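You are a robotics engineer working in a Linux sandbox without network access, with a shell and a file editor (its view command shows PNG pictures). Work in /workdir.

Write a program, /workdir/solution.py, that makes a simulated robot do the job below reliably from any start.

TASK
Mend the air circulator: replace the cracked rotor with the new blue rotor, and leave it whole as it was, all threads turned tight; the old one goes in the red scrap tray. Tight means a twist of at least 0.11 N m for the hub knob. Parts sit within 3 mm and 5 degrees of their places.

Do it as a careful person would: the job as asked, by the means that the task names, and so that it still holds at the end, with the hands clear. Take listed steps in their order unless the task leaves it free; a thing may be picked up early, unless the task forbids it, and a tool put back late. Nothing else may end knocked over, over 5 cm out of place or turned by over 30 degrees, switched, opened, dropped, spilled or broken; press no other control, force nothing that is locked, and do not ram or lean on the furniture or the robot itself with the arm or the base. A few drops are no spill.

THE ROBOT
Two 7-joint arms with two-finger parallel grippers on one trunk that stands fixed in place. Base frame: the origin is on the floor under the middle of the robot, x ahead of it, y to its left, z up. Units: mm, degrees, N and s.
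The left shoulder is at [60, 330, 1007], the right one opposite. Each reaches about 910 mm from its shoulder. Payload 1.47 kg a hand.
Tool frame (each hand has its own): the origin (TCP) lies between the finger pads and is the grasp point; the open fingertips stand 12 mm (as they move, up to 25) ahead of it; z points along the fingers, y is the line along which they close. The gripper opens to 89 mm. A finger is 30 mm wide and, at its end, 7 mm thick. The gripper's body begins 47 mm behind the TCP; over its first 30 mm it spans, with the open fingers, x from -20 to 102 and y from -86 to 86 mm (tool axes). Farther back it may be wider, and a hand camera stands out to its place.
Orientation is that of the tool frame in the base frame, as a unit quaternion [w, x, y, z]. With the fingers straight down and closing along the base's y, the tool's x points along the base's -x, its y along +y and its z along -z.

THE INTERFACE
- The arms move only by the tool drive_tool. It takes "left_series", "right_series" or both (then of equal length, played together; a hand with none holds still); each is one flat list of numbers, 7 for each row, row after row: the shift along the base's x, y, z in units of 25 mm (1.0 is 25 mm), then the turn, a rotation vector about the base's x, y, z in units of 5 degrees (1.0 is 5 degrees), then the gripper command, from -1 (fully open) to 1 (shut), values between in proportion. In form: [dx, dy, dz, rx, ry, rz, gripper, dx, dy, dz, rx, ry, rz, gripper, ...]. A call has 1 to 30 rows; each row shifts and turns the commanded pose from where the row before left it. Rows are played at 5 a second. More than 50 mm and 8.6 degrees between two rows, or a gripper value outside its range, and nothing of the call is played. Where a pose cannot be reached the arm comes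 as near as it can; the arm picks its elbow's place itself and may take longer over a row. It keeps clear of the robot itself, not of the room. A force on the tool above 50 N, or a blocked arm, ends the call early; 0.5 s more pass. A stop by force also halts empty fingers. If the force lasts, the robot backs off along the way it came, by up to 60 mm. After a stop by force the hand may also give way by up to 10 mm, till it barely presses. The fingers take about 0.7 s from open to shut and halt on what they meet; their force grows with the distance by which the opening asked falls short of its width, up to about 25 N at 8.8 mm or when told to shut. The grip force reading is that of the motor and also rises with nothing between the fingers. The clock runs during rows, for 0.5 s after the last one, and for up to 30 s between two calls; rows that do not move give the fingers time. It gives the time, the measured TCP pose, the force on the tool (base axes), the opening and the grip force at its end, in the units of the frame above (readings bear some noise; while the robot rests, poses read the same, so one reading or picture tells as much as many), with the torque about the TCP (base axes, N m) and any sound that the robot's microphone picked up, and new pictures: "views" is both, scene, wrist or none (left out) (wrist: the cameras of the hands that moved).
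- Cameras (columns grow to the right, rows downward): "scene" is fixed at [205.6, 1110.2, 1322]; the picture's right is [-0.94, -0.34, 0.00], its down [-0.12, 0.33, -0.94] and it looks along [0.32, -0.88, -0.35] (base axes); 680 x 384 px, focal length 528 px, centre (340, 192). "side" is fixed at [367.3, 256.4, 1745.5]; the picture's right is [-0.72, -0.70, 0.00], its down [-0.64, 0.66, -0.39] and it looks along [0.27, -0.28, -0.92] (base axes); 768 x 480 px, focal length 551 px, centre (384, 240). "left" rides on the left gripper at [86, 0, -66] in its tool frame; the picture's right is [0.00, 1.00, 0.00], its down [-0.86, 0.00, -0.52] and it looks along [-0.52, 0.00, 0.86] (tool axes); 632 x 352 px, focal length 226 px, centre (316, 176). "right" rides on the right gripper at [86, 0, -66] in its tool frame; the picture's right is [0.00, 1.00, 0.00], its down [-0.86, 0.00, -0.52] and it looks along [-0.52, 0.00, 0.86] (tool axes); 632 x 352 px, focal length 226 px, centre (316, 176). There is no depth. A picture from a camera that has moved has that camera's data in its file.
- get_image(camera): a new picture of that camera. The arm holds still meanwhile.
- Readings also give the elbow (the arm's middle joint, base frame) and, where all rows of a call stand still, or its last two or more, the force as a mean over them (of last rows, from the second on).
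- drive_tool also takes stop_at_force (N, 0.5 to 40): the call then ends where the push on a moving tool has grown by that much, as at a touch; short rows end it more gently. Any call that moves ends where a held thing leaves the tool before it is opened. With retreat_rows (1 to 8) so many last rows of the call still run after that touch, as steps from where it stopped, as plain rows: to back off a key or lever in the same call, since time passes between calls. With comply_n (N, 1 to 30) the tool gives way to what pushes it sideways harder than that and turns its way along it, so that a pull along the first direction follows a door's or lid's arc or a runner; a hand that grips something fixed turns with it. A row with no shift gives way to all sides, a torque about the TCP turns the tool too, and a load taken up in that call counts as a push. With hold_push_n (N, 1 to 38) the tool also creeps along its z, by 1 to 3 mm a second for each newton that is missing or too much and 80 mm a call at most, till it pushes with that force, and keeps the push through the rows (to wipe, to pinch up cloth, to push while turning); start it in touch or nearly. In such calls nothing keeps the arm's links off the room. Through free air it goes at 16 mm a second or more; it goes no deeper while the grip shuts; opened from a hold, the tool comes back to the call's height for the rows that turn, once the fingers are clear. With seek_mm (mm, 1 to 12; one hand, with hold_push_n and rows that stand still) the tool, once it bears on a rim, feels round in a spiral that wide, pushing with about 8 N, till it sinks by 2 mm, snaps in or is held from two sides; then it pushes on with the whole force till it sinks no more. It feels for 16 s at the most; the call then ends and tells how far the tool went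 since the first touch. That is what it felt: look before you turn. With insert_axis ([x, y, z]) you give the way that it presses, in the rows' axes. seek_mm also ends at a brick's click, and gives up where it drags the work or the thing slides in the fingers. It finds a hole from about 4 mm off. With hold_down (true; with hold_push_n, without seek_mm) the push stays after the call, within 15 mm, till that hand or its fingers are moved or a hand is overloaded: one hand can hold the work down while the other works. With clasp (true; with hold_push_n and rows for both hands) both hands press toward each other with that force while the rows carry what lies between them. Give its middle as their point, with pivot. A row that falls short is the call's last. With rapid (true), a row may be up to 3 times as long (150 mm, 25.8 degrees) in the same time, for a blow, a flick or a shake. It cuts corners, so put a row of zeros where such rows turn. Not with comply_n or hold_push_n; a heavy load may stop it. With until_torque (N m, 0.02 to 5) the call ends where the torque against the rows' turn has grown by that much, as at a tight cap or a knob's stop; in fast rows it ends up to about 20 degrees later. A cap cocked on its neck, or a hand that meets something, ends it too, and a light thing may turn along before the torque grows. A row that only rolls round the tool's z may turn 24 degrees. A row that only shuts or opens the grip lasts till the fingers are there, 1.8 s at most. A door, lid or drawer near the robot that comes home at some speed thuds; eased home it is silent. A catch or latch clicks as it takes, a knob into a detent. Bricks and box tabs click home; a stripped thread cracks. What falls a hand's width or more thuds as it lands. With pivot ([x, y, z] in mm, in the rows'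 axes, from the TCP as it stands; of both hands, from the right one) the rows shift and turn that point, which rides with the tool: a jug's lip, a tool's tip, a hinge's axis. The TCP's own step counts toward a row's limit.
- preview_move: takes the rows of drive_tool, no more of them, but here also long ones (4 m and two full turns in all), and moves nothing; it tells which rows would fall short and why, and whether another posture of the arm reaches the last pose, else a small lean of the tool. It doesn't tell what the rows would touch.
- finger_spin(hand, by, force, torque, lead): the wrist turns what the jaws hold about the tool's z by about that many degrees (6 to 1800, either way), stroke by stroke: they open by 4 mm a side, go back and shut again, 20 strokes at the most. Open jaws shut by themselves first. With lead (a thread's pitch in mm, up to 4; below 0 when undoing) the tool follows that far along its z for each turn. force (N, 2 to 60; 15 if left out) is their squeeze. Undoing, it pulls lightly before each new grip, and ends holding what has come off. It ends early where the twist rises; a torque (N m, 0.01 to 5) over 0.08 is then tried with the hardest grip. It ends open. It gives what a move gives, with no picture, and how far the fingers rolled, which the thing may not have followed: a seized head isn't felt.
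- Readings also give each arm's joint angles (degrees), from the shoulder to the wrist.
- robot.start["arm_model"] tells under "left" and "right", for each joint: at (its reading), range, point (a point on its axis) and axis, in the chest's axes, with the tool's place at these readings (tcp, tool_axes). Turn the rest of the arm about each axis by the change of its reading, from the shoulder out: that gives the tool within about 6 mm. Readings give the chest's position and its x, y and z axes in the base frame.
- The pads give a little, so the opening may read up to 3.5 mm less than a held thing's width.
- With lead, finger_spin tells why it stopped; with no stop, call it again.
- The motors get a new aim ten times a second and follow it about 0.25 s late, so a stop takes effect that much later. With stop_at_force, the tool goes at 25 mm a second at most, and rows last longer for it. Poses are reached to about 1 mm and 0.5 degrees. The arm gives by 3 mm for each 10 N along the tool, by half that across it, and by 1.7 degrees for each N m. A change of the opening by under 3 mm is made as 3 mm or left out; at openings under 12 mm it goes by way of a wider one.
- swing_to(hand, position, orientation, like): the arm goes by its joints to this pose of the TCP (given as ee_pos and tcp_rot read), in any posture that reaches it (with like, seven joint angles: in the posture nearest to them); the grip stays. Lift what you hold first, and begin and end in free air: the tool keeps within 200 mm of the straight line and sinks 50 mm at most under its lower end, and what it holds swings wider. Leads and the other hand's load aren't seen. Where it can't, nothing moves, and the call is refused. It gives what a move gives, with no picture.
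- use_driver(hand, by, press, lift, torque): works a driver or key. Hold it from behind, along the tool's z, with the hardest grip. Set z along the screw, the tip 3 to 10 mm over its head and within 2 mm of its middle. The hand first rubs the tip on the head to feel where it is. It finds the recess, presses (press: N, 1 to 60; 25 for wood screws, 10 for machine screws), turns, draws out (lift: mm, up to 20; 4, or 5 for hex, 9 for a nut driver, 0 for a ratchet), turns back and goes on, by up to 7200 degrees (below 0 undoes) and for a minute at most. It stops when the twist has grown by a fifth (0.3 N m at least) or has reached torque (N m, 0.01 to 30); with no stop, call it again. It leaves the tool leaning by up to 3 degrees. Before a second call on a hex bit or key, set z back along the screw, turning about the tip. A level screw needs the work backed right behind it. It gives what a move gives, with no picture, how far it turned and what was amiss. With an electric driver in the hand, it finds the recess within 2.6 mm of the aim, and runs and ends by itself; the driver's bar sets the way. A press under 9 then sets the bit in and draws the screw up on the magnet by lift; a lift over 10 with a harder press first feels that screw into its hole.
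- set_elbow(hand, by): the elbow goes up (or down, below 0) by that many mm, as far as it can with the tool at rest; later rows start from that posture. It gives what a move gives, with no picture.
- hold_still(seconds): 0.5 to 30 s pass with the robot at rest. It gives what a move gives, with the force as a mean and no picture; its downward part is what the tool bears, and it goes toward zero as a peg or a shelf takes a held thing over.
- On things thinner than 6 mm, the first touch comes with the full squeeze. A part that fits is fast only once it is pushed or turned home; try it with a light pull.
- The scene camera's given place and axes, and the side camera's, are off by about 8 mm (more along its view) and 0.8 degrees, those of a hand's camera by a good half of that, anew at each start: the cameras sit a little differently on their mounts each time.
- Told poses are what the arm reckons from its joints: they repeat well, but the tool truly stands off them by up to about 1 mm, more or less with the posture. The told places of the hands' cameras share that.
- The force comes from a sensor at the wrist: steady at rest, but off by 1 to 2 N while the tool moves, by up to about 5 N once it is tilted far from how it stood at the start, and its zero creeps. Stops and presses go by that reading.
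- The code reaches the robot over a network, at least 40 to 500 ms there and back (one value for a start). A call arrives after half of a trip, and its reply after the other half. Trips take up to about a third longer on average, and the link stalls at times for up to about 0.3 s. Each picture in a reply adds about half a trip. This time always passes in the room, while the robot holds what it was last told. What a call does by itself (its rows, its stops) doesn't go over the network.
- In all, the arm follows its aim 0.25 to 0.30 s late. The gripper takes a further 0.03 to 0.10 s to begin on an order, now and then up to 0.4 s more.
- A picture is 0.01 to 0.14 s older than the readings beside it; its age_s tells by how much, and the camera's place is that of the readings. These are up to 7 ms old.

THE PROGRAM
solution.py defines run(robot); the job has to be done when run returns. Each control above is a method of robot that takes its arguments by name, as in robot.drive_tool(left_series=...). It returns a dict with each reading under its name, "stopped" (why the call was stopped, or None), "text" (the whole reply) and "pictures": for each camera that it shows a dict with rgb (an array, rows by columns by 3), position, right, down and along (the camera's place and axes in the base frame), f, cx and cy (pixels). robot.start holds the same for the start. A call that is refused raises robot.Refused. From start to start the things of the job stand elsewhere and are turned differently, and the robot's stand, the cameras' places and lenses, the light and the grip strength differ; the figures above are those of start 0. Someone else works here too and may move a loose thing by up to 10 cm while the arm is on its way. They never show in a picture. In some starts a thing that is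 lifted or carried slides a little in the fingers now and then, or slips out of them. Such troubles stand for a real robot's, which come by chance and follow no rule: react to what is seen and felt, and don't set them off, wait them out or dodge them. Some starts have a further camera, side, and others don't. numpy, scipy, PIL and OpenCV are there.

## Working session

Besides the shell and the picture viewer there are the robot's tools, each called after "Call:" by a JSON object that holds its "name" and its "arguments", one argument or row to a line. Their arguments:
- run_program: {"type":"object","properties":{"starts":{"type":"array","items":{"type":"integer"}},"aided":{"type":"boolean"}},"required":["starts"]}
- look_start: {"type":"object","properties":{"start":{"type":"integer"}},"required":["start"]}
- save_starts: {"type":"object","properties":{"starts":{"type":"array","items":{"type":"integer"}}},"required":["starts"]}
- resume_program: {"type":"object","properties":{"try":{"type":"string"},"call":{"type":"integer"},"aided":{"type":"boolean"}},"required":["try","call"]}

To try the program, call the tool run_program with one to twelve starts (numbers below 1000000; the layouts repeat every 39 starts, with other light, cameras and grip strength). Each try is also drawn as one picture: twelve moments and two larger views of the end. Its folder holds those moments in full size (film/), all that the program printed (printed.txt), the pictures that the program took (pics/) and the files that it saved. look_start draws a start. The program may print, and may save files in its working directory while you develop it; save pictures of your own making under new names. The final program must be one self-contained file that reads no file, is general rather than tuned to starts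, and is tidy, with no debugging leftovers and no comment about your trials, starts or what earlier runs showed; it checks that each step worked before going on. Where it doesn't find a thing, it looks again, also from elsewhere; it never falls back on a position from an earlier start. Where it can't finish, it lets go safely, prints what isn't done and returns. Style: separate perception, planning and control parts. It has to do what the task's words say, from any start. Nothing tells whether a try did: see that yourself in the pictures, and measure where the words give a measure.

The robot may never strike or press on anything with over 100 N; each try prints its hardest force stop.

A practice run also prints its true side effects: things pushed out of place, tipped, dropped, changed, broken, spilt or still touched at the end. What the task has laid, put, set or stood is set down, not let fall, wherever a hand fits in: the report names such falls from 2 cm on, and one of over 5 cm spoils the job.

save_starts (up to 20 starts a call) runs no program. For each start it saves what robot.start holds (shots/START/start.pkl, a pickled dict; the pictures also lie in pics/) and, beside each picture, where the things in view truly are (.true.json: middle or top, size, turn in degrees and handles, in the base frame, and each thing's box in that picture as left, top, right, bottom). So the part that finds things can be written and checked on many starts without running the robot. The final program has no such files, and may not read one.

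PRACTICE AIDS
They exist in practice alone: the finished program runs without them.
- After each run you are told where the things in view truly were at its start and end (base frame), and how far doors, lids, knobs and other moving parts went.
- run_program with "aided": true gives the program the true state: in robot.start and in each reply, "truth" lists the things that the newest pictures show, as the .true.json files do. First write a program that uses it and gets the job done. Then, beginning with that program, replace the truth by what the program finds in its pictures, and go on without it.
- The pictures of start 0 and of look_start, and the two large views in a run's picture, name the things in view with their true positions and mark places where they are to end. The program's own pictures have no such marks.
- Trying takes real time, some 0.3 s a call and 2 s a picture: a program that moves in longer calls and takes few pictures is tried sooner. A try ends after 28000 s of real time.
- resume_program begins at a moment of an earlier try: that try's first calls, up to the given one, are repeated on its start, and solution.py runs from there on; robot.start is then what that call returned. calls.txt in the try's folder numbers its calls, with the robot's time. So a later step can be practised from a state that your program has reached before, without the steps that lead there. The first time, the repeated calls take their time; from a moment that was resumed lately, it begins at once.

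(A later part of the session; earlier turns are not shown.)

Call:
{"name": "run_program", "arguments": {
  "starts": [71,72,73,74,76,77,78,80,81,82,83,84],
  "aided": true
}}

```text
start 71: the program ran to its end; ended at 687 s after 254 calls; force stops 0; side effects: none; picture: runs/032_start71/film.png
truly, at the start (base frame, mm): circulator motor middle [673.0, -145.0, 807.0], turned -95.0 degrees; new blue rotor middle [614.0, 71.0, 757.0], turned -90.0 degrees; wire guard middle [673.0, -145.0, 878.0], turned -95.0 degrees; hub knob middle [659.0, -143.0, 873.0], turned -95.0 degrees; guard peg middle [763.0, -153.0, 858.0], turned -95.0 degrees; guard peg middle [616.0, -49.0, 858.0], turned -95.0 degrees; guard peg middle [599.0, -228.0, 858.0], turned -95.0 degrees; cracked rotor middle [659.0, -143.0, 847.0], turned -95.0 degrees; scrap top [765.0, 235.0, 746.0], turned -90.0 degrees
truly, at the end (base frame, mm): circulator motor middle [672.0, -145.0, 807.0], turned -96.0 degrees; new blue rotor middle [614.0, 71.0, 757.0], turned -90.0 degrees; wire guard middle [754.0, -338.0, 770.0], turned 155.0 degrees; hub knob middle [659.0, -143.0, 873.0], turned -96.0 degrees; guard peg middle [564.0, -351.0, 760.0], turned -180.0 degrees; guard peg middle [818.0, -209.0, 752.0], turned -160.0 degrees; guard peg middle [564.0, -302.0, 760.0], turned -144.0 degrees; cracked rotor middle [659.0, -143.0, 847.0], turned -96.0 degrees; scrap top [765.0, 235.0, 746.0], turned -90.0 degrees
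take out the pegs: the right hand lost what it held
take out the pegs: the pictures of the second peg do not agree
take off the guard: the right hand lost what it held
take off the guard: the pictures of the guard do not agree
take off the guard: the fingers have not got the guard
take off the guard: the fingers have not got the guard
take off the guard: the pictures of the guard do not agree
take off the guard: the fingers have not got the guard
take off the guard: the pictures of the guard do not agree
take off the guard: the pictures of the guard do not agree
Not done: take off the guard; unscrew the knob; take off the old rotor; fit the new rotor; screw the knob tight; fit the guard; press the pegs home; put the old rotor in the scrap tray

start 72: the program ran to its end; ended at 628 s after 196 calls; force stops 0; side effects: none; picture: runs/032_start72/film.png
truly, at the start (base frame, mm): circulator motor middle [719.0, -213.0, 807.0], turned -105.0 degrees; new blue rotor middle [564.0, 150.0, 757.0], turned 165.0 degrees; wire guard middle [719.0, -213.0, 878.0], turned -105.0 degrees; hub knob middle [706.0, -209.0, 873.0], turned -105.0 degrees; guard peg middle [806.0, -236.0, 858.0], turned -105.0 degrees; guard peg middle [680.0, -108.0, 858.0], turned -105.0 degrees; guard peg middle [632.0, -282.0, 858.0], turned -105.0 degrees; cracked rotor middle [706.0, -209.0, 847.0], turned -105.0 degrees; scrap top [765.0, 233.0, 746.0], turned -90.0 degrees
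truly, at the end (base frame, mm): circulator motor middle [719.0, -213.0, 807.0], turned -105.0 degrees; new blue rotor middle [564.0, 150.0, 757.0], turned 165.0 degrees; wire guard middle [740.0, -314.0, 826.0], turned -121.0 degrees; hub knob middle [706.0, -209.0, 873.0], turned -105.0 degrees; guard peg middle [557.0, -301.0, 760.0], turned 0.0 degrees; guard peg middle [557.0, -351.0, 760.0], turned -24.0 degrees; guard peg middle [558.0, -251.0, 760.0], turned 83.0 degrees; cracked rotor middle [706.0, -209.0, 847.0], turned -105.0 degrees; scrap top [765.0, 233.0, 746.0], turned -90.0 degrees
take off the guard: the right hand lost what it held
take off the guard: the pictures of the guard do not agree
take off the guard: the pictures of the guard do not agree
take off the guard: the pictures of the guard do not agree
take off the guard: the pictures of the guard do not agree
take off the guard: the pictures of the guard do not agree
take off the guard: the pictures of the guard do not agree
take off the guard: the pictures of the guard do not agree
Not done: take off the guard; unscrew the knob; take off the old rotor; fit the new rotor; screw the knob tight; fit the guard; press the pegs home; put the old rotor in the scrap tray

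start 73: the program ran to its end; ended at 1131 s after 336 calls; force stops 0; side effects: none; picture: runs/032_start73/film.png
truly, at the start (base frame, mm): circulator motor middle [567.0, -177.0, 807.0], turned -77.0 degrees; new blue rotor middle [518.0, 112.0, 757.0], turned -90.0 degrees; wire guard middle [567.0, -177.0, 878.0], turned -77.0 degrees; hub knob middle [553.0, -180.0, 873.0], turned -77.0 degrees; guard peg middle [655.0, -156.0, 858.0], turned -77.0 degrees; guard peg middle [482.0, -104.0, 858.0], turned -77.0 degrees; guard peg middle [524.0, -280.0, 858.0], turned -77.0 degrees; cracked rotor middle [553.0, -180.0, 847.0], turned -77.0 degrees; scrap top [670.0, 275.0, 746.0], turned -90.0 degrees; blue job board middle [600.0, -60.0, 743.0], turned -90.0 degrees
truly, at the end (base frame, mm): circulator motor middle [567.0, -177.0, 807.0], turned -77.0 degrees; new blue rotor middle [554.0, -180.0, 847.0], turned -78.0 degrees; wire guard middle [566.0, -177.0, 878.0], turned -77.0 degrees; hub knob middle [553.0, -180.0, 873.0], turned -88.0 degrees; guard peg middle [655.0, -157.0, 858.0], turned -80.0 degrees; guard peg middle [451.0, -138.0, 752.0], turned 95.0 degrees; guard peg middle [523.0, -280.0, 858.0], turned -71.0 degrees; cracked rotor middle [671.0, 275.0, 761.0], turned -107.0 degrees; scrap top [670.0, 275.0, 746.0], turned -90.0 degrees
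take out the pegs: the right hand lost what it held
take off the guard: the right hand lost what it held
take off the old rotor: the left hand lost what it held
fit the new rotor: the right hand lost what it held
press the pegs home: the right hand cannot get at the second peg
press the pegs home: the right hand cannot get at the second peg
press the pegs home: the right hand cannot get at the second peg
press the pegs home: the right hand cannot get at the second peg
press the pegs home: the right hand cannot get at the second peg
press the pegs home: the right hand cannot get at the second peg
press the pegs home: the right hand cannot get at the second peg
press the pegs home: the right hand cannot get at the second peg
Not done: press the pegs home; put the old rotor in the scrap tray

start 74: the program ran to its end; ended at 573 s after 158 calls; force stops 0; side effects: none; picture: runs/032_start74/film.png
truly, at the start (base frame, mm): circulator motor middle [668.0, -107.0, 807.0], turned -97.0 degrees; new blue rotor middle [502.0, 197.0, 757.0], turned 140.0 degrees; wire guard middle [668.0, -107.0, 878.0], turned -97.0 degrees; hub knob middle [654.0, -106.0, 873.0], turned -97.0 degrees; guard peg middle [757.0, -118.0, 858.0], turned -97.0 degrees; guard peg middle [613.0, -10.0, 858.0], turned -97.0 degrees; guard peg middle [592.0, -189.0, 858.0], turned -97.0 degrees; cracked rotor middle [654.0, -106.0, 847.0], turned -97.0 degrees; scrap top [706.0, 292.0, 746.0], turned -91.0 degrees; blue job board middle [632.0, -42.0, 743.0], turned -91.0 degrees; red scrap tray middle [706.0, 292.0, 758.0], turned -91.0 degrees
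truly, at the end (base frame, mm): circulator motor middle [668.0, -107.0, 807.0], turned -97.0 degrees; new blue rotor middle [502.0, 197.0, 757.0], turned 140.0 degrees; wire guard middle [687.0, -347.0, 770.0], turned -96.0 degrees; hub knob middle [620.0, -150.0, 843.0], turned -175.0 degrees; guard peg middle [481.0, 79.0, 752.0], turned 117.0 degrees; guard peg middle [495.0, -291.0, 760.0], turned -23.0 degrees; guard peg middle [496.0, -240.0, 760.0], turned -143.0 degrees; cracked rotor middle [654.0, -106.0, 847.0], turned -96.0 degrees; scrap top [706.0, 292.0, 746.0], turned -91.0 degrees
take out the pegs: the right hand lost what it held
take out the pegs: the pictures of the first peg do not agree
unscrew the knob: the right hand lost what it held
unscrew the knob: the left hand cannot get at the knob
unscrew the knob: the left hand cannot get at the knob
unscrew the knob: the left hand cannot get at the knob
unscrew the knob: the left hand cannot get at the knob
unscrew the knob: the left hand cannot get at the knob
unscrew the knob: the left hand cannot get at the knob
unscrew the knob: the left hand cannot get at the knob
Not done: unscrew the knob; take off the old rotor; fit the new rotor; screw the knob tight; fit the guard; press the pegs home; put the old rotor in the scrap tray

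start 76: the program ran to its end; ended at 1123 s after 333 calls; force stops 0; side effects: none; picture: runs/032_start76/film.png
truly, at the start (base frame, mm): circulator motor middle [589.0, -134.0, 807.0], turned -69.0 degrees; new blue rotor middle [475.0, 230.0, 757.0], turned 84.0 degrees; wire guard middle [589.0, -134.0, 878.0], turned -69.0 degrees; hub knob middle [576.0, -139.0, 873.0], turned -69.0 degrees; guard peg middle [674.0, -102.0, 858.0], turned -69.0 degrees; guard peg middle [496.0, -73.0, 858.0], turned -69.0 degrees; guard peg middle [560.0, -241.0, 858.0], turned -69.0 degrees; cracked rotor middle [576.0, -139.0, 847.0], turned -69.0 degrees; scrap top [656.0, 298.0, 746.0], turned -90.0 degrees; blue job board middle [584.0, -36.0, 743.0], turned -90.0 degrees
truly, at the end (base frame, mm): circulator motor middle [589.0, -134.0, 807.0], turned -69.0 degrees; new blue rotor middle [475.0, 230.0, 757.0], turned 84.0 degrees; wire guard middle [640.0, -367.0, 770.0], turned -69.0 degrees; hub knob middle [588.0, -75.0, 842.0], turned -168.0 degrees; guard peg middle [492.0, -43.0, 752.0], turned -115.0 degrees; guard peg middle [448.0, -285.0, 760.0], turned -35.0 degrees; guard peg middle [449.0, -185.0, 760.0], turned 159.0 degrees; cracked rotor middle [576.0, -139.0, 847.0], turned -70.0 degrees; scrap top [656.0, 298.0, 746.0], turned -90.0 degrees
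take out the pegs: the right hand lost what it held
take out the pegs: the pictures of the first peg do not agree
take out the pegs: the pictures of the first peg do not agree
take out the pegs: the right hand lost what it held
take out the pegs: the pictures of the first peg do not agree
take out the pegs: the pictures of the first peg do not agree
unscrew the knob: the right hand lost what it held
unscrew the knob: the pictures of the knob do not agree
unscrew the knob: the pictures of the knob do not agree
unscrew the knob: the pictures of the knob do not agree
unscrew the knob: the pictures of the knob do not agree
unscrew the knob: the pictures of the knob do not agree
unscrew the knob: the pictures of the knob do not agree
unscrew the knob: the pictures of the knob do not agree
Not done: unscrew the knob; take off the old rotor; fit the new rotor; screw the knob tight; fit the guard; press the pegs home; put the old rotor in the scrap tray

start 77: the program ran to its end; ended at 561 s after 197 calls; force stops 0; side effects: none; picture: runs/032_start77/film.png
truly, at the start (base frame, mm): circulator motor middle [694.0, -158.0, 807.0], turned -76.0 degrees; new blue rotor middle [614.0, 53.0, 757.0], turned -90.0 degrees; wire guard middle [694.0, -158.0, 878.0], turned -76.0 degrees; hub knob middle [681.0, -162.0, 873.0], turned -76.0 degrees; guard peg middle [782.0, -136.0, 858.0], turned -76.0 degrees; guard peg middle [608.0, -87.0, 858.0], turned -76.0 degrees; guard peg middle [653.0, -262.0, 858.0], turned -76.0 degrees; cracked rotor middle [681.0, -162.0, 847.0], turned -76.0 degrees; scrap top [766.0, 216.0, 746.0], turned -90.0 degrees; red scrap tray middle [766.0, 216.0, 758.0], turned -90.0 degrees
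truly, at the end (base frame, mm): circulator motor middle [695.0, -158.0, 807.0], turned -76.0 degrees; new blue rotor middle [614.0, 53.0, 757.0], turned -90.0 degrees; wire guard middle [695.0, -159.0, 878.0], turned -76.0 degrees; guard peg middle [563.0, -269.0, 760.0], turned 0.0 degrees; guard peg middle [562.0, -319.0, 760.0], turned -34.0 degrees; guard peg middle [562.0, -369.0, 760.0], turned -156.0 degrees; cracked rotor middle [681.0, -162.0, 847.0], turned -76.0 degrees; scrap top [766.0, 216.0, 746.0], turned -90.0 degrees
take out the pegs: the right hand lost what it held
take out the pegs: the pictures of the third peg do not agree
take out the pegs: the pictures of the third peg do not agree
take out the pegs: the pictures of the third peg do not agree
take out the pegs: the pictures of the third peg do not agree
take out the pegs: the pictures of the third peg do not agree
take out the pegs: the pictures of the third peg do not agree
take out the pegs: the pictures of the third peg do not agree
Not done: take out the pegs; take off the guard; unscrew the knob; take off the old rotor; fit the new rotor; screw the knob tight; fit the guard; press the pegs home; put the old rotor in the scrap tray

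start 78: the program ran to its end; ended at 673 s after 204 calls; force stops 0; side effects: none; picture: runs/032_start78/film.png
truly, at the start (base frame, mm): circulator motor middle [685.0, -179.0, 807.0], turned -93.0 degrees; new blue rotor middle [508.0, 117.0, 757.0], turned 53.0 degrees; wire guard middle [685.0, -179.0, 878.0], turned -93.0 degrees; hub knob middle [671.0, -178.0, 873.0], turned -93.0 degrees; guard peg middle [774.0, -184.0, 858.0], turned -93.0 degrees; guard peg middle [624.0, -85.0, 858.0], turned -93.0 degrees; guard peg middle [613.0, -265.0, 858.0], turned -93.0 degrees; cracked rotor middle [671.0, -178.0, 847.0], turned -93.0 degrees; scrap top [715.0, 263.0, 746.0], turned -91.0 degrees
truly, at the end (base frame, mm): circulator motor middle [685.0, -179.0, 807.0], turned -93.0 degrees; new blue rotor middle [508.0, 117.0, 757.0], turned 53.0 degrees; wire guard middle [635.0, -405.0, 770.0], turned -92.0 degrees; hub knob middle [641.0, -28.0, 753.0], turned -40.0 degrees; guard peg middle [714.0, -22.0, 752.0], turned -115.0 degrees; guard peg middle [498.0, -318.0, 760.0], turned -35.0 degrees; guard peg middle [500.0, -268.0, 760.0], turned -174.0 degrees; cracked rotor middle [671.0, -178.0, 847.0], turned -93.0 degrees; scrap top [715.0, 263.0, 746.0], turned -91.0 degrees
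take out the pegs: the right hand lost what it held
take out the pegs: the pictures of the first peg do not agree
take off the guard: the right hand lost what it held
unscrew the knob: the right hand lost what it held
unscrew the knob: the pictures of the knob do not agree
, line 698, in _update_fun
    self.f = self.fun_wrapped(xp_copy(self.x))
             ~~~~~~~~~~~~~~~~^^^^^^^^^^^^^^^^^
    return np.atleast_1d(self.fun(x))
                         ~~~~~~~~^^^
    return self.f(x, *self.args, **self.kwargs)
           ~~~~~~^^^^^^^^^^^^^^^^^^^^^^^^^^^^^^
  File "solution.py", line 654, in <lambda>
    state = least_squares(lambda s: np.append(tamed(np.concatenate(misses(s)), scale), s / spread),
                                                    ~~~~~~~~~~~~~~^^^^^^^^^^^
ValueError: need at least one array to concatenate

start 80: the program ran to its end; ended at 547 s after 210 calls; force stops 0; side effects: none; picture: runs/032_start80/film.png
truly, at the start (base frame, mm): circulator motor middle [661.0, -137.0, 807.0], turned -47.0 degrees; new blue rotor middle [618.0, 112.0, 757.0], turned -90.0 degrees; wire guard middle [661.0, -137.0, 878.0], turned -47.0 degrees; hub knob middle [651.0, -147.0, 873.0], turned -47.0 degrees; guard peg middle [727.0, -76.0, 858.0], turned -47.0 degrees; guard peg middle [552.0, -116.0, 858.0], turned -47.0 degrees; guard peg middle [674.0, -248.0, 858.0], turned -47.0 degrees; cracked rotor middle [651.0, -147.0, 847.0], turned -47.0 degrees; scrap top [770.0, 275.0, 746.0], turned -90.0 degrees
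truly, at the end (base frame, mm): circulator motor middle [661.0, -138.0, 807.0], turned -48.0 degrees; new blue rotor middle [618.0, 112.0, 757.0], turned -90.0 degrees; wire guard middle [661.0, -138.0, 878.0], turned -48.0 degrees; hub knob middle [651.0, -147.0, 873.0], turned -48.0 degrees; guard peg middle [909.0, -252.0, 740.0], turned 59.0 degrees; guard peg middle [551.0, -116.0, 858.0], turned -48.0 degrees; guard peg middle [565.0, -209.0, 760.0], turned -69.0 degrees; cracked rotor middle [651.0, -147.0, 847.0], turned -47.0 degrees; scrap top [770.0, 275.0, 746.0], turned -90.0 degrees
take out the pegs: the right hand lost what it held
take out the pegs: the pictures of the first peg do not agree
take out the pegs: the pictures of the first peg do not agree
take out the pegs: the pictures of the first peg do not agree
take out the pegs: the pictures of the first peg do not agree
take out the pegs: the pictures of the first peg do not agree
take out the pegs: the pictures of the first peg do not agree
take out the pegs: the pictures of the first peg do not agree
Not done: take out the pegs; take off the guard; unscrew the knob; take off the old rotor; fit the new rotor; screw the knob tight; fit the guard; press the pegs home; put the old rotor in the scrap tray

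start 81: the program ran to its end; ended at 371 s after 125 calls; force stops 0; side effects: none; picture: runs/032_start81/film.png
truly, at the start (base frame, mm): circulator motor middle [657.0, -180.0, 807.0], turned -75.0 degrees; new blue rotor middle [618.0, 62.0, 757.0], turned -90.0 degrees; wire guard middle [657.0, -180.0, 878.0], turned -75.0 degrees; hub knob middle [644.0, -184.0, 873.0], turned -75.0 degrees; guard peg middle [744.0, -157.0, 858.0], turned -75.0 degrees; guard peg middle [571.0, -110.0, 858.0], turned -75.0 degrees; guard peg middle [616.0, -284.0, 858.0], turned -75.0 degrees; cracked rotor middle [644.0, -184.0, 847.0], turned -75.0 degrees; scrap top [770.0, 225.0, 746.0], turned -90.0 degrees
truly, at the end (base frame, mm): circulator motor middle [657.0, -180.0, 807.0], turned -76.0 degrees; new blue rotor middle [618.0, 62.0, 757.0], turned -90.0 degrees; wire guard middle [657.0, -181.0, 878.0], turned -76.0 degrees; hub knob middle [644.0, -184.0, 873.0], turned -76.0 degrees; guard peg middle [744.0, -158.0, 858.0], turned -76.0 degrees; guard peg middle [571.0, -110.0, 858.0], turned -76.0 degrees; guard peg middle [566.0, -259.0, 760.0], turned -95.0 degrees; cracked rotor middle [644.0, -184.0, 847.0], turned -75.0 degrees; scrap top [770.0, 225.0, 746.0], turned -90.0 degrees
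take out the pegs: the right hand lost what it held
take out the pegs: the pictures of the third peg do not agree
take out the pegs: the fingers have not got the third peg
take out the pegs: the pictures of the third peg do not agree
take out the pegs: the left hand cannot get at the third peg
take out the pegs: the left hand cannot get at the third peg
take out the pegs: the left hand cannot get at the third peg
take out the pegs: the left hand cannot get at the third peg
Not done: take out the pegs; take off the guard; unscrew the knob; take off the old rotor; fit the new rotor; screw the knob tight; fit the guard; press the pegs home; put the old rotor in the scrap tray

start 82: the program ran to its end; ended at 630 s after 191 calls; force stops 0; side effects: none; picture: runs/032_start82/film.png
truly, at the start (base frame, mm): circulator motor middle [599.0, -153.0, 807.0], turned -38.0 degrees; new blue rotor middle [557.0, 93.0, 757.0], turned -90.0 degrees; wire guard middle [599.0, -153.0, 878.0], turned -38.0 degrees; hub knob middle [591.0, -164.0, 873.0], turned -38.0 degrees; guard peg middle [654.0, -82.0, 858.0], turned -38.0 degrees; guard peg middle [488.0, -150.0, 858.0], turned -38.0 degrees; guard peg middle [630.0, -261.0, 858.0], turned -38.0 degrees; cracked rotor middle [591.0, -164.0, 847.0], turned -38.0 degrees; scrap top [710.0, 255.0, 746.0], turned -90.0 degrees
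truly, at the end (base frame, mm): circulator motor middle [599.0, -153.0, 807.0], turned -38.0 degrees; new blue rotor middle [591.0, -164.0, 847.0], turned -127.0 degrees; wire guard middle [675.0, -388.0, 770.0], turned -38.0 degrees; hub knob middle [625.0, -54.0, 753.0], turned 178.0 degrees; guard peg middle [493.0, -386.0, 752.0], turned 6.0 degrees; guard peg middle [502.0, -280.0, 760.0], turned -111.0 degrees; guard peg middle [503.0, -229.0, 760.0], turned -75.0 degrees; cracked rotor middle [710.0, 255.0, 761.0], turned -52.0 degrees; scrap top [710.0, 255.0, 746.0], turned -90.0 degrees
take out the pegs: the right hand lost what it held
fit the new rotor: the new rotor is not where it was
screw the knob tight: the right hand lost what it held
screw the knob tight: the left hand cannot get at the knob
screw the knob tight: the left hand cannot get at the knob
screw the knob tight: the left hand cannot get at the knob
screw the knob tight: the left hand cannot get at the knob
screw the knob tight: the left hand cannot get at the knob
screw the knob tight: the left hand cannot get at the knob
screw the knob tight: the left hand cannot get at the knob
Not done: screw the knob tight; fit the guard; press the pegs home; put the old rotor in the scrap tray

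start 83: the program ran to its end; ended at 830 s after 303 calls; force stops 0; side effects: none; picture: runs/032_start83/film.png
truly, at the start (base frame, mm): circulator motor middle [663.0, -185.0, 807.0], turned -112.0 degrees; new blue rotor middle [565.0, 100.0, 757.0], turned 78.0 degrees; wire guard middle [663.0, -185.0, 878.0], turned -112.0 degrees; hub knob middle [650.0, -180.0, 873.0], turned -112.0 degrees; guard peg middle [746.0, -219.0, 858.0], turned -112.0 degrees; guard peg middle [636.0, -77.0, 858.0], turned -112.0 degrees; guard peg middle [568.0, -244.0, 858.0], turned -112.0 degrees; cracked rotor middle [650.0, -180.0, 847.0], turned -112.0 degrees; scrap top [753.0, 221.0, 746.0], turned -90.0 degrees
truly, at the end (base frame, mm): circulator motor middle [653.0, -187.0, 807.0], turned -112.0 degrees; new blue rotor middle [640.0, -182.0, 847.0], turned 67.0 degrees; wire guard middle [771.0, 1.0, 770.0], turned -112.0 degrees; hub knob middle [713.0, -337.0, 753.0], turned -150.0 degrees; guard peg middle [676.0, -419.0, 752.0], turned -4.0 degrees; guard peg middle [551.0, -265.0, 760.0], turned 55.0 degrees; guard peg middle [552.0, -365.0, 760.0], turned -144.0 degrees; cracked rotor middle [571.0, 265.0, 757.0], turned -23.0 degrees; scrap top [753.0, 221.0, 746.0], turned -90.0 degrees
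take out the pegs: the right hand lost what it held
fit the new rotor: the right hand lost what it held
screw the knob tight: the right hand lost what it held
screw the knob tight: the knob does not go onto the shaft
screw the knob tight: the knob does not come to stand
screw the knob tight: the knob does not go onto the shaft
screw the knob tight: the knob does not come to stand
screw the knob tight: the knob does not go onto the shaft
screw the knob tight: the knob does not come to stand
screw the knob tight: the knob does not go onto the shaft
clear the hands: the knob does not come to stand
clear the hands: the knob does not come to stand
clear the hands: the knob does not come to stand
Not done: screw the knob tight; fit the guard; press the pegs home; put the old rotor in the scrap tray

start 84: the program ran to its end; ended at 709 s after 229 calls; force stops 0; side effects: none; picture: runs/032_start84/film.png
truly, at the start (base frame, mm): circulator motor middle [494.0, -146.0, 807.0], turned -43.0 degrees; new blue rotor middle [414.0, 114.0, 757.0], turned -90.0 degrees; wire guard middle [494.0, -146.0, 878.0], turned -43.0 degrees; hub knob middle [484.0, -156.0, 873.0], turned -43.0 degrees; guard peg middle [555.0, -80.0, 858.0], turned -43.0 degrees; guard peg middle [383.0, -133.0, 858.0], turned -43.0 degrees; guard peg middle [515.0, -256.0, 858.0], turned -43.0 degrees; cracked rotor middle [484.0, -156.0, 847.0], turned -43.0 degrees; scrap top [565.0, 278.0, 746.0], turned -90.0 degrees; red scrap tray middle [565.0, 278.0, 758.0], turned -90.0 degrees; blue job board middle [497.0, -58.0, 743.0], turned -90.0 degrees; circulator leaflet middle [782.0, -60.0, 863.0], turned -86.0 degrees
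truly, at the end (base frame, mm): circulator motor middle [494.0, -146.0, 807.0], turned -42.0 degrees; new blue rotor middle [414.0, 114.0, 757.0], turned -90.0 degrees; wire guard middle [496.0, -381.0, 770.0], turned -42.0 degrees; hub knob middle [485.0, -156.0, 881.0], turned -83.0 degrees; guard peg middle [362.0, -258.0, 760.0], turned -156.0 degrees; guard peg middle [613.0, -338.0, 751.0], turned 171.0 degrees; guard peg middle [363.0, -208.0, 760.0], turned -66.0 degrees; cracked rotor middle [485.0, -156.0, 847.0], turned -42.0 degrees; scrap top [565.0, 278.0, 746.0], turned -90.0 degrees
take out the pegs: the right hand lost what it held
take out the pegs: the pictures of the second peg do not agree
unscrew the knob: the right hand lost what it held
unscrew the knob: the left hand cannot get at the knob
unscrew the knob: the left hand cannot get at the knob
unscrew the knob: the left hand cannot get at the knob
unscrew the knob: the left hand cannot get at the knob
unscrew the knob: the left hand cannot get at the knob
unscrew the knob: the left hand cannot get at the knob
unscrew the knob: the left hand cannot get at the knob
Not done: unscrew the knob; take off the old rotor; fit the new rotor; screw the knob tight; fit the guard; press the pegs home; put the old rotor in the scrap tray
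```

```bash
cd /workdir/runs; for s in 71 72 73 74 76 77 78 80 81 82 83 84; do echo == $s; grep -h 'INJECT\|fallen\|truth\|!!!!!\|CAL' 032_start$s/log.txt | tail -n +3 | cut -c1-150 | awk '{k=$2 $3 $4 $5 $6; if (c[k]++<2) print}' | head -24; done
```

```text
== 71
  81.5 INJECT peg 9
  88.1 !!!!! the right hand lost what it held
 111.6    fallen second peg 0.35/53 at [610.6, -188.8, 846.7] tilt 84
 111.6    fallen second peg 0.31/40 at [631.9, -183.9, 808.1] tilt 32
 111.6    truth [([763.0, -153.0, 858.0], 0), ([818.0, -209.0, 752.0], 90), ([599.0, -228.0, 858.0], 0)]
 147.4 CAL [-4.0, 4.43, -15.2, -0.35, -0.54, -0.92] [[607.8, -193.6, 846.5]] [0.38, 0.2, 0.26, 0.22, 0.16]
 176.0    fallen second peg 0.28/54 at [647.0, -172.0, 901.0] tilt 47
 176.0    fallen second peg 0.25/50 at [659.3, -177.6, 897.7] tilt 46
 176.0    truth [([763.0, -153.0, 858.0], 0), ([818.0, -209.0, 752.0], 90), ([599.0, -228.0, 858.0], 0)]
 207.8    fallen second peg 0.32/43 at [631.7, -170.5, 829.3] tilt 14
 207.8    fallen second peg 0.32/43 at [630.0, -169.0, 833.2] tilt 9
 239.9    fallen second peg 0.75/90 at [817.4, -209.7, 751.0] tilt 86
 239.9    fallen second peg 0.73/88 at [817.9, -209.2, 750.2] tilt 84
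 331.9 INJECT guard 2
 338.8 !!!!! the right hand lost what it held
 362.6    fallen guard 0.80/794 at [755.6, -362.4, 771.1] tilt 179
 362.6    fallen guard 0.69/709 at [734.4, -352.0, 821.9] tilt 1
 362.6    truth [([754.0, -338.0, 770.0], 180)]
 384.3 CAL [-0.29, -0.04, -1.4, -0.79, 0.74, 0.03] [[743.4, -352.8, 799.2]] [0.75]
 413.7    fallen guard 0.69/729 at [756.4, -362.3, 821.9] tilt 1
 413.7    fallen guard 0.68/720 at [734.4, -351.9, 822.1] tilt 1
 413.7    truth [([754.0, -338.0, 770.0], 180)]
 462.6    fallen guard 0.68/721 at [754.5, -338.1, 821.8] tilt 1
 462.6    fallen guard 0.68/720 at [754.5, -338.1, 821.8] tilt 1
== 72
 230.6 INJECT guard 1
 236.6 !!!!! the right hand lost what it held
 264.6    fallen guard 0.44/456 at [740.1, -314.5, 825.5] tilt 57
 264.6    fallen guard 0.43/445 at [716.8, -321.2, 825.6] tilt 57
 264.6    truth [([740.0, -314.0, 826.0], 57)]
 287.5 CAL [0.07, 0.28, -3.47, -0.01, 0.16, 0.01] [[722.6, -291.9, 816.2]] [0.48]
 321.4    fallen guard 0.43/446 at [740.2, -314.6, 826.0] tilt 57
 321.4    fallen guard 0.44/433 at [725.4, -307.1, 843.7] tilt 57
 321.4    truth [([740.0, -314.0, 826.0], 57)]
 344.6 CAL [0.09, 0.33, -4.24, -0.09, 0.28, 0.02] [[722.8, -292.1, 816.6]] [0.53]
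 378.1    fallen guard 0.45/460 at [725.4, -307.0, 843.8] tilt 57
 378.1    fallen guard 0.34/316 at [739.9, -314.3, 824.5] tilt 57
 398.4 CAL [0.1, 0.38, -4.25, 0.12, 0.14, 0.01] [[723.3, -292.2, 816.8]] [0.48]
 432.5    fallen guard 0.46/469 at [740.1, -314.6, 826.4] tilt 57
 432.5    fallen guard 0.45/461 at [725.3, -306.9, 843.9] tilt 57
 454.0 CAL [0.09, 0.36, -4.41, 0.04, 0.25, 0.02] [[723.0, -292.1, 817.0]] [0.49]
 488.1    fallen guard 0.43/444 at [725.4, -307.1, 843.7] tilt 57
 488.1    fallen guard 0.43/440 at [740.3, -314.7, 826.1] tilt 57
 509.0 CAL [0.08, 0.33, -3.73, 0.14, 0.22, 0.02] [[723.5, -292.3, 816.7]] [0.5]
 543.2    fallen guard 0.44/447 at [716.8, -321.2, 826.3] tilt 57
 543.2    fallen guard 0.42/438 at [725.3, -306.9, 843.8] tilt 57
 565.1 CAL [0.11, 0.32, -4.32, -0.12, 0.12, 0.01] [[723.0, -291.3, 817.0]] [0.49]
 599.0    fallen guard 0.45/464 at [716.9, -321.2, 826.2] tilt 57
 599.0    fallen guard 0.45/460 at [740.2, -314.5, 826.3] tilt 57
== 73
  81.7 INJECT peg 0
  86.6 !!!!! the right hand lost what it held
 111.2    fallen second peg 0.58/65 at [451.5, -139.6, 752.5] tilt 84
 111.2    fallen second peg 0.57/65 at [451.5, -139.4, 752.9] tilt 100
 111.2    truth [([654.0, -156.0, 858.0], 0), ([451.0, -138.0, 752.0], 90), ([524.0, -280.0, 858.0], 0)]
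 232.3 INJECT guard 5
 238.4 !!!!! the right hand lost what it held
 264.2    fallen guard 0.55/489 at [608.7, -350.5, 777.7] tilt 4
 264.2    fallen guard 0.55/487 at [608.7, -350.5, 777.7] tilt 4
 264.2    truth [([626.0, -333.0, 777.0], 5)]
 572.4 CAL [-3.38, -1.78, -10.31, -0.2, 0.07, -0.15] [[553.6, -179.2, 832.9]] [0.58, 0.55, 0.46, 0.6, 0.52]
 587.1 INJECT old rotor 6
 593.0 !!!!! the left hand lost what it held
 624.1    fallen old rotor 0.55/655 at [551.6, -180.1, 847.7] tilt 0
 624.1    fallen old rotor 0.55/649 at [551.6, -180.1, 847.7] tilt 0
 624.1    truth [([552.0, -180.0, 847.0], 0)]
 689.3 INJECT new rotor 3
 725.3    fallen new rotor 0.87/735 at [518.1, 113.3, 756.9] tilt 0
 725.3    fallen new rotor 0.87/735 at [518.1, 113.3, 756.9] tilt 0
 725.3    truth [([518.0, 113.0, 757.0], 0)]
1123.8 !!!!! the right hand cannot get at the second peg
1125.7 !!!!! the right hand cannot get at the second peg
== 74
  86.6 INJECT peg 6
  93.0 !!!!! the right hand lost what it held
 118.5    fallen first peg 0.36/56 at [593.9, -149.0, 859.7] tilt 76
 118.5    fallen first peg 0.35/47 at [609.8, -152.4, 850.1] tilt 154
 118.5    truth [([481.0, 79.0, 752.0], 90), ([613.0, -10.0, 858.0], 0), ([592.0, -189.0, 858.0], 0)]
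 156.4 CAL [3.89, 4.11, 20.96, 1.02, -0.38, 0.96] [[589.0, -146.9, 859.2]] [0.29, 0.16, 0.12, 0.15, 0.3]
 189.7    fallen first peg 0.52/59 at [482.7, 79.8, 752.5] tilt 76
 189.7    fallen first peg 0.47/49 at [494.1, 84.2, 754.5] tilt 103
 189.7    truth [([481.0, 79.0, 752.0], 90), ([613.0, -10.0, 858.0], 0), ([592.0, -189.0, 858.0], 0)]
 495.0 INJECT knob 8
 502.0 !!!!! the right hand lost what it held
 528.3    fallen knob 0.74/93 at [620.6, -149.7, 842.8] tilt 33
 528.3    fallen knob 0.70/87 at [622.3, -150.1, 840.6] tilt 149
 528.3    truth [([620.0, -150.0, 843.0], 38)]
 563.4 CAL [4.06, -0.17, 0.11, -0.08, 0.13, 0.59] [[627.1, -150.8, 833.6]] [0.63, 0.77, 0.46, 0.5, 0.43]
== 76
 151.2 INJECT peg 0
 156.3 !!!!! the right hand lost what it held
 184.7    fallen first peg 0.31/55 at [560.4, -147.2, 871.6] tilt 57
 184.7    fallen first peg 0.38/45 at [594.9, -210.3, 797.5] tilt 112
 184.7    truth [([449.0, -235.0, 760.0], 0), ([496.0, -73.0, 858.0], 0), ([449.0, -185.0, 760.0], 0)]
 224.0 CAL [-3.39, 2.94, -14.61, 0.74, -0.23, -0.36] [[599.4, -218.3, 798.5]] [0.15, 0.15, 0.27, 0.39, 0.02]
 256.3    fallen first peg 0.36/41 at [829.7, 11.9, 788.7] tilt 138
 256.3    fallen first peg 0.32/38 at [828.4, 24.1, 787.4] tilt 106
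 256.3    truth [([449.0, -235.0, 760.0], 0), ([496.0, -73.0, 858.0], 0), ([449.0, -185.0, 760.0], 0)]
 283.9 CAL [-1.33, 2.14, -13.48, -0.11, -0.16, 0.93] [[835.2, 13.5, 790.5]] [0.21, 0.21, 0.28]
 320.6    fallen first peg 0.46/60 at [451.8, -229.8, 768.0] tilt 44
 320.6    fallen first peg 0.45/60 at [451.1, -232.2, 763.3] tilt 39
 377.6    fallen first peg 0.42/51 at [827.8, 10.9, 781.9] tilt 37
 377.6    fallen first peg 0.41/48 at [831.3, 7.4, 784.5] tilt 125
 377.6    truth [([492.0, -43.0, 752.0], 90), ([496.0, -73.0, 858.0], 0), ([449.0, -185.0, 760.0], 0)]
 395.1 CAL [0.05, 0.66, -0.07, -0.06, 0.03, -0.04] [[836.8, 8.7, 779.9]] [0.35]
 430.6    fallen first peg 0.30/43 at [568.6, -175.6, 836.0] tilt 17
 430.6    fallen first peg 0.29/41 at [566.0, -172.5, 840.9] tilt 9
 430.6    truth [([492.0, -43.0, 752.0], 90), ([496.0, -73.0, 858.0], 0), ([449.0, -185.0, 760.0], 0)]
 463.8    fallen first peg 0.36/52 at [503.5, -160.8, 853.5] tilt 39
 463.8    fallen first peg 0.35/50 at [563.0, -187.2, 846.4] tilt 96
 501.1 CAL [-0.36, -2.92, 42.37, 0.21, 0.12, 0.01] [[500.6, -157.2, 851.7]] [0.17, 0.05, 0.33, 0.04, 0.12]
 531.4    fallen first peg 0.67/80 at [492.3, -42.2, 749.5] tilt 87
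 531.4    fallen first peg 0.62/75 at [492.3, -41.9, 749.1] tilt 102
== 77
 158.6 INJECT peg 10
 165.7 !!!!! the right hand lost what it held
 190.0    fallen third peg 0.25/32 at [484.6, -316.6, 775.4] tilt 122
 190.0    fallen third peg 0.21/28 at [479.8, -322.7, 781.9] tilt 88
 190.0    truth [([563.0, -269.0, 760.0], 0), ([562.0, -319.0, 760.0], 0), ([562.0, -369.0, 760.0], 0)]
 223.0    fallen third peg 0.34/47 at [935.7, -137.0, 786.2] tilt 94
 223.0    fallen third peg 0.35/39 at [922.1, 3.9, 798.8] tilt 101
 223.0    truth [([563.0, -269.0, 760.0], 0), ([562.0, -319.0, 760.0], 0), ([562.0, -369.0, 760.0], 0)]
 241.9 CAL [0.2, 0.13, -1.25, 0.02, 0.01, 0.03] [[940.0, -136.3, 786.4]] [0.24]
 276.2    fallen third peg 0.42/48 at [915.1, -7.0, 802.5] tilt 26
 276.2    fallen third peg 0.38/46 at [919.9, 25.7, 800.2] tilt 94
 295.5 CAL [0.64, -0.09, 2.18, -0.06, 0.09, 0.01] [[919.6, 3.5, 800.3]] [0.32]
 330.6    fallen third peg 0.35/41 at [921.6, 36.0, 794.3] tilt 139
 330.6    fallen third peg 0.34/40 at [916.1, 26.1, 796.0] tilt 64
 348.6 CAL [0.31, -0.29, 5.06, -0.08, 0.08, 0.02] [[922.4, 38.9, 796.2]] [0.25]
 382.9    fallen third peg 0.47/53 at [918.4, -1.7, 789.5] tilt 21
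 382.9    fallen third peg 0.40/48 at [915.2, 25.8, 796.6] tilt 66
 400.3 CAL [-0.16, 0.4, -5.17, -0.0, -0.01, -0.03] [[919.7, -3.6, 787.1]] [0.47]
 435.1    fallen third peg 0.36/43 at [914.7, 25.4, 796.9] tilt 64
 435.1    fallen third peg 0.35/42 at [916.9, 40.3, 790.2] tilt 42
 452.6 CAL [0.48, 0.12, -0.97, 0.02, 0.05, 0.06] [[919.5, 30.6, 795.8]] [0.44]
 486.9    fallen third peg 0.41/48 at [914.8, 25.9, 797.3] tilt 63
 486.9    fallen third peg 0.40/48 at [914.4, 25.6, 797.5] tilt 65
 504.0 CAL [0.45, -0.23, 4.32, -0.06, 0.05, 0.06] [[918.0, 30.8, 796.1]] [0.43]
== 78
  80.6 INJECT peg 17
  88.3 !!!!! the right hand lost what it held
 112.1    fallen first peg 0.34/43 at [678.6, -257.9, 814.4] tilt 163
 112.1    fallen first peg 0.32/42 at [678.5, -257.3, 812.1] tilt 111
 112.1    truth [([501.0, -218.0, 760.0], 0), ([624.0, -85.0, 858.0], 0), ([613.0, -265.0, 858.0], 0)]
 130.0 CAL [-0.17, -0.27, -1.92, 0.0, -0.08, -0.04] [[671.9, -255.4, 816.8]] [0.4]
 157.7    fallen first peg 0.41/54 at [506.5, -219.2, 763.2] tilt 38
 157.7    fallen first peg 0.36/47 at [498.5, -217.0, 771.6] tilt 142
 157.7    truth [([501.0, -218.0, 760.0], 0), ([624.0, -85.0, 858.0], 0), ([613.0, -265.0, 858.0], 0)]
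 230.2    fallen first peg 0.74/82 at [714.2, -21.9, 751.3] tilt 94
 230.2    fallen first peg 0.71/80 at [714.1, -21.9, 751.7] tilt 88
 230.2    truth [([714.0, -22.0, 752.0], 90), ([624.0, -85.0, 858.0], 0), ([613.0, -265.0, 858.0], 0)]
 316.2 INJECT guard 13
 323.0 !!!!! the right hand lost what it held
 346.2    fallen guard 0.66/556 at [617.5, -392.8, 770.5] tilt 0
 346.2    fallen guard 0.65/554 at [617.5, -392.8, 770.5] tilt 0
 346.2    truth [([637.0, -406.0, 770.0], 0)]
 583.5 INJECT knob 15
 614.7    fallen knob 0.66/33 at [872.2, -114.0, 784.7] tilt 40
 614.7    fallen knob 0.44/42 at [869.7, -114.0, 784.2] tilt 45
 614.7    truth [([641.0, -28.0, 753.0], 0)]
 630.4 CAL [-0.01, -0.32, -1.58, 0.11, -0.03, -0.04] [[873.1, -113.6, 776.2]] [0.37]
 662.6    fallen knob 0.53/48 at [721.4, -403.5, 749.2] tilt 56
 662.6    fallen knob 0.51/44 at [719.3, -405.0, 748.4] tilt 54
== 80
 110.0 INJECT peg 1
 114.5 !!!!! the right hand lost what it held
 136.6    fallen first peg 0.37/41 at [688.2, -99.3, 764.9] tilt 23
 136.6    fallen first peg 0.34/44 at [685.3, -213.9, 792.2] tilt 122
 136.6    truth [([909.0, -252.0, 740.0], 90), ([551.0, -116.0, 858.0], 0), ([565.0, -209.0, 760.0], 0)]
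 173.2 CAL [0.2, -4.32, -8.98, 0.9, 0.17, 0.16] [[692.7, -106.4, 762.6]] [0.03, 0.16, 0.12, 0.24, 0.34]
 201.3    fallen first peg 0.38/51 at [678.1, -229.8, 805.8] tilt 23
 201.3    fallen first peg 0.29/46 at [673.0, -226.0, 812.5] tilt 142
 201.3    truth [([909.0, -252.0, 740.0], 90), ([551.0, -116.0, 858.0], 0), ([565.0, -209.0, 760.0], 0)]
 225.9 CAL [-1.21, -0.87, -5.3, -0.06, -0.12, -0.87] [[679.0, -219.7, 803.5]] [0.31, 0.31, 0.43]
 253.3    fallen first peg 0.33/41 at [650.4, -178.9, 807.9] tilt 155
 253.3    fallen first peg 0.28/38 at [650.0, -175.8, 819.8] tilt 15
 283.5    fallen first peg 0.41/46 at [664.7, -270.5, 759.7] tilt 149
 283.5    fallen first peg 0.40/46 at [668.0, -273.1, 754.2] tilt 18
 301.8 CAL [1.04, -0.6, 0.12, 0.1, 0.06, 0.01] [[668.9, -251.2, 761.8]] [0.2]
 329.1    fallen first peg 0.38/56 at [621.7, -151.9, 846.7] tilt 29
 329.1    fallen first peg 0.38/48 at [619.0, -155.4, 854.1] tilt 151
 363.1 CAL [4.84, -2.43, -10.64, 0.2, -0.0, -1.19] [[625.4, -149.8, 844.5]] [0.27, 0.24, 0.07, 0.13, 0.04]
 390.8    fallen first peg 0.28/51 at [642.1, -172.5, 885.2] tilt 57
 390.8    fallen first peg 0.28/47 at [633.7, -169.2, 886.9] tilt 135
 425.6 CAL [1.67, -3.93, 13.37, 0.5, 0.2, 0.28] [[700.0, -113.6, 747.3]] [0.05, 0.26, 0.12, 0.25, 0.3]
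 453.8    fallen first peg 0.33/51 at [666.1, -214.0, 843.0] tilt 148
 453.8    fallen first peg 0.34/45 at [668.1, -221.8, 826.2] tilt 28
 478.5 CAL [-5.99, -1.36, -11.46, 0.1, -0.09, 0.92] [[667.8, -217.2, 845.2]] [0.26, 0.18, 0.42]
== 81
  91.8 INJECT peg 2
  97.9 !!!!! the right hand lost what it held
 128.8    fallen third peg 0.42/51 at [618.5, -164.9, 835.5] tilt 62
 128.8    fallen third peg 0.39/51 at [607.5, -170.2, 840.8] tilt 91
 128.8    truth [([744.0, -158.0, 858.0], 0), ([571.0, -110.0, 858.0], 0), ([566.0, -259.0, 760.0], 0)]
 166.4 CAL [8.49, 1.87, -14.47, -0.27, -0.64, -1.68] [[622.3, -174.5, 834.3]] [0.15, 0.19, 0.2, 0.2, 0.12]
 199.1    fallen third peg 0.39/46 at [623.6, -263.0, 762.4] tilt 8
 199.1    fallen third peg 0.30/52 at [636.6, -220.2, 886.8] tilt 71
 199.1    truth [([744.0, -158.0, 858.0], 0), ([571.0, -110.0, 858.0], 0), ([566.0, -259.0, 760.0], 0)]
 262.2    fallen third peg 0.44/58 at [627.5, -219.2, 845.2] tilt 165
 262.2    fallen third peg 0.43/56 at [624.8, -218.8, 832.2] tilt 14
 300.1 CAL [2.62, -9.29, -15.9, -0.57, 0.51, -0.41] [[641.7, -231.4, 847.6]] [0.16, 0.03, 0.26, 0.07, 0.14]
 331.8    fallen third peg 0.43/59 at [631.9, -213.7, 845.4] tilt 30
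 331.8    fallen third peg 0.36/60 at [629.3, -214.0, 903.8] tilt 8
 363.2 CAL [2.37, -1.2, -14.75, 0.24, 0.17, -1.21] [[639.3, -220.0, 843.2]] [0.52, 0.37, 0.3]
== 82
 159.2 INJECT peg 7
 165.8 !!!!! the right hand lost what it held
 190.0    fallen first peg 0.79/89 at [493.1, -386.8, 751.3] tilt 87
 190.0    fallen first peg 0.78/90 at [493.1, -386.9, 751.2] tilt 88
 190.0    truth [([494.0, -386.0, 752.0], 90), ([502.0, -280.0, 760.0], 0), ([503.0, -229.0, 760.0], 0)]
 472.3 CAL [1.69, 2.47, 9.66, -0.22, 0.45, -0.22] [[590.5, -165.2, 831.6]] [0.51, 0.54, 0.45, 0.57, 0.48]
 520.1 !!!!! the new rotor is not where it was
 588.4 INJECT knob 2
 593.9 !!!!! the right hand lost what it held
 618.0    fallen knob 0.55/47 at [567.7, -381.2, 752.9] tilt 39
 618.0    fallen knob 0.53/45 at [566.4, -381.9, 752.3] tilt 142
 618.0    truth [([625.0, -54.0, 753.0], 0)]
== 83
 131.1 INJECT peg 5
 136.8 !!!!! the right hand lost what it held
 158.9    fallen first peg 0.32/50 at [644.8, -202.3, 882.2] tilt 156
 158.9    fallen first peg 0.28/51 at [656.8, -205.8, 883.8] tilt 60
 158.9    truth [([676.0, -419.0, 752.0], 90), ([551.0, -265.0, 760.0], 0), ([568.0, -243.0, 858.0], 0)]
 190.7    fallen first peg 0.70/81 at [675.7, -418.2, 751.8] tilt 87
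 190.7    fallen first peg 0.52/59 at [676.3, -406.7, 752.3] tilt 98
 190.7    truth [([676.0, -419.0, 752.0], 90), ([551.0, -265.0, 760.0], 0), ([568.0, -243.0, 858.0], 0)]
 530.2 INJECT new rotor 5
 535.8 !!!!! the right hand lost what it held
 558.4    fallen new rotor 0.74/888 at [650.4, -179.4, 846.7] tilt 0
 558.4    fallen new rotor 0.73/884 at [650.4, -179.4, 846.7] tilt 0
 558.4    truth [([650.0, -180.0, 847.0], 0)]
 644.0 INJECT knob 2
 661.1 !!!!! the knob does not go onto the shaft
 703.5 !!!!! the knob does not go onto the shaft
== 84
 146.2 INJECT peg 0
 150.4 !!!!! the right hand lost what it held
 174.3    fallen second peg 0.25/34 at [505.9, -258.1, 848.3] tilt 50
 174.3    fallen second peg 0.18/24 at [500.8, -250.0, 852.0] tilt 118
 174.3    truth [([362.0, -258.0, 760.0], 0), ([363.0, -308.0, 760.0], 0), ([363.0, -208.0, 760.0], 0)]
 205.1    fallen second peg 0.29/47 at [501.7, -199.9, 884.9] tilt 113
 205.1    fallen second peg 0.31/39 at [360.1, -208.5, 740.5] tilt 47
 205.1    truth [([362.0, -258.0, 760.0], 0), ([363.0, -308.0, 760.0], 0), ([363.0, -208.0, 760.0], 0)]
 234.5    fallen second peg 0.35/45 at [370.7, -307.2, 767.3] tilt 39
 234.5    fallen second peg 0.34/43 at [359.8, -303.7, 770.1] tilt 125
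 272.4 CAL [3.8, 1.22, -3.31, -0.94, -0.33, -0.36] [[368.9, -305.3, 765.3]] [0.29, 0.36, 0.22, 0.49, 0.18]
 299.5    fallen second peg 0.25/37 at [484.5, -177.2, 879.6] tilt 59
 299.5    fallen second peg 0.28/31 at [359.6, -206.4, 749.0] tilt 152
 330.8    fallen second peg 0.29/44 at [486.9, -191.8, 860.2] tilt 11
 330.8    fallen second peg 0.29/42 at [493.8, -196.6, 861.0] tilt 152
 359.6    fallen second peg 0.45/59 at [363.8, -307.6, 772.5] tilt 176
 359.6    fallen second peg 0.38/53 at [370.1, -308.0, 765.9] tilt 38
 424.3    fallen second peg 0.69/80 at [612.6, -335.9, 750.9] tilt 85
 424.3    fallen second peg 0.68/79 at [612.6, -336.0, 750.9] tilt 84
 648.5 INJECT knob 10
 655.0 !!!!! the right hand lost what it held
 677.8    fallen knob 0.51/45 at [724.5, -188.7, 785.7] tilt 135
 677.8    fallen knob 0.48/40 at [713.5, -185.4, 792.1] tilt 82
 677.8    truth [([485.0, -156.0, 881.0], 0)]
```

```bash
cd /workdir/runs; grep -l "left the tool" 0[0-2]*/log.txt 03[01]*/log.txt 2>/dev/null | while read f; do echo "== $f"; grep -n -B2 "left the tool" $f | cut -c1-190; grep -n "=====\|left the tool" $f | grep -B1 "left the tool" | grep ===== ; done; ls | cut -d_ -f1 | uniq -c | tail -14
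```

```text
== 027_start47/log.txt
98- 171.6 r drive<grasp<take<take_for {'stop_at_force': 5} [691.7, -48.1, 919.9] [39.0, 14.0] F [-0.0, 0.0, -0.0] w 61.6 
99- 173.5 r drive<shut<grasp<take  [692.2, -48.4, 920.3] [39.0, 14.0] F [-1.0, -1.0, 0.0] w 45.6 
100: 176.3 r drive<lift<take<take_for {'stop_at_force': 16} [691.9, -48.5, 963.3] [39.0, 14.0] F [0.0, -1.0, -0.0] w 10.4 ['stopped in row 9 (right hand): the held thing left the tool']
91: 154.5 ===== take off the guard
== 030_start47/log.txt
100- 190.4 r drive<lift<take<take_for {'stop_at_force': 16} [690.9, -48.3, 962.1] [39.0, 14.0] F [-0.0, -0.0, -1.0] w 45.6 
101- 191.6 r drive<back_out<travel<arrive  [691.2, -48.2, 991.9] [39.0, 14.0] F [-0.0, -0.0, -2.0] w 45.2 
102: 193.9 r drive<move<travel<arrive  [698.3, -252.6, 976.4] [39.0, 14.0] F [-0.0, -0.0, 0.0] w 0.0 ['stopped in row 7 (right hand): the held thing left the tool']
91: 166.3 ===== take off the guard
== 030_start59/log.txt
99- 199.3 r drive<grasp<take<take_for {'stop_at_force': 5} [486.4, -210.3, 917.7] [63.0, -0.0] F [-0.0, -0.0, 0.0] w 61.6 
100- 201.1 r drive<shut<grasp<take  [486.6, -210.2, 917.9] [63.0, -0.0] F [-0.0, -0.0, 2.0] w 45.6 
101: 203.1 r drive<lift<take<take_for {'stop_at_force': 16} [486.7, -209.9, 944.4] [63.0, 0.0] F [-0.0, 0.0, 0.0] w 14.4 ['stopped in row 6 (right hand): the held thing left the tool']
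92: 184.2 ===== take off the guard
== 030_start60/log.txt
138- 402.7 r drive<grasp<take<take_for {'stop_at_force': 5} [697.4, -153.7, 878.0] [15.0, 14.0] F [-0.0, -0.0, 0.0] w 58.4 
139- 404.4 r drive<shut<grasp<take  [697.4, -153.7, 878.9] [15.0, 14.0] F [-0.0, 0.0, 0.0] w 41.2 
140: 406.6 r drive<lift<take<take_for {'stop_at_force': 16} [697.2, -154.0, 921.5] [15.0, 14.0] F [-0.0, 0.0, 0.0] w 11.5 ['stopped in row 9 (right hand): the held thing left the tool']
130: 381.7 ===== take off the old rotor
== 031_start47/log.txt
162- 482.6 l drive<shut<grasp<pick_up  [691.1, -48.1, 878.8] [-30.0, 14.0] F [-0.0, 0.0, 1.0] w 41.2 
163- 485.4 l drive<lift<pick_up<take {'stop_at_force': 16} [691.2, -47.5, 926.4] [-30.0, 14.0] F [0.0, 0.0, 0.0] w 41.2 
164: 487.0 l drive<back_out<travel<arrive  [668.6, -35.0, 972.2] [-30.0, 14.0] F [0.0, 0.0, 1.0] w 14.8 ['stopped in row 3 (left hand): the held thing left the tool']
141: 437.2 ===== take off the old rotor
== 031_start55/log.txt
103- 167.7 r drive<grasp<pick_up<take {'stop_at_force': 5} [579.1, -55.4, 918.5] [-30.0, 0.0] F [0.0, 0.0, -0.0] w 61.5 
104- 169.5 r drive<shut<grasp<pick_up  [579.0, -55.3, 918.6] [-30.0, 0.0] F [0.0, 0.0, 0.0] w 45.1 
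105: 170.9 r drive<lift<pick_up<take {'stop_at_force': 16} [579.1, -55.8, 939.3] [-30.0, 0.0] F [0.0, -0.0, -1.0] w 15.5 ['stopped in row 5 (right hand): the held thing left the tool']
96: 155.6 ===== take off the guard
== 031_start59/log.txt
163- 519.2 l drive<grasp<pick_up<take {'stop_at_force': 5} [487.6, -208.5, 877.9] [-45.0, 8.0] F [-0.0, 0.0, -0.0] w 58.0 
164- 521.0 l drive<shut<grasp<pick_up  [487.3, -208.8, 878.4] [-45.0, 8.0] F [-2.0, -0.0, -0.0] w 40.8 
165: 523.8 l drive<lift<pick_up<take {'stop_at_force': 16} [487.7, -208.7, 921.7] [-45.0, 8.0] F [-0.0, 0.0, -0.0] w 0.0 ['stopped in row 10 (left hand): the held thing left the tool']
143: 469.9 ===== take off the old rotor
      4 019
      1 020
     12 021
     12 022
      1 023
      3 024
      4 025
      3 026
      4 027
     12 028
      1 029
     12 030
     12 031
     12 032
```

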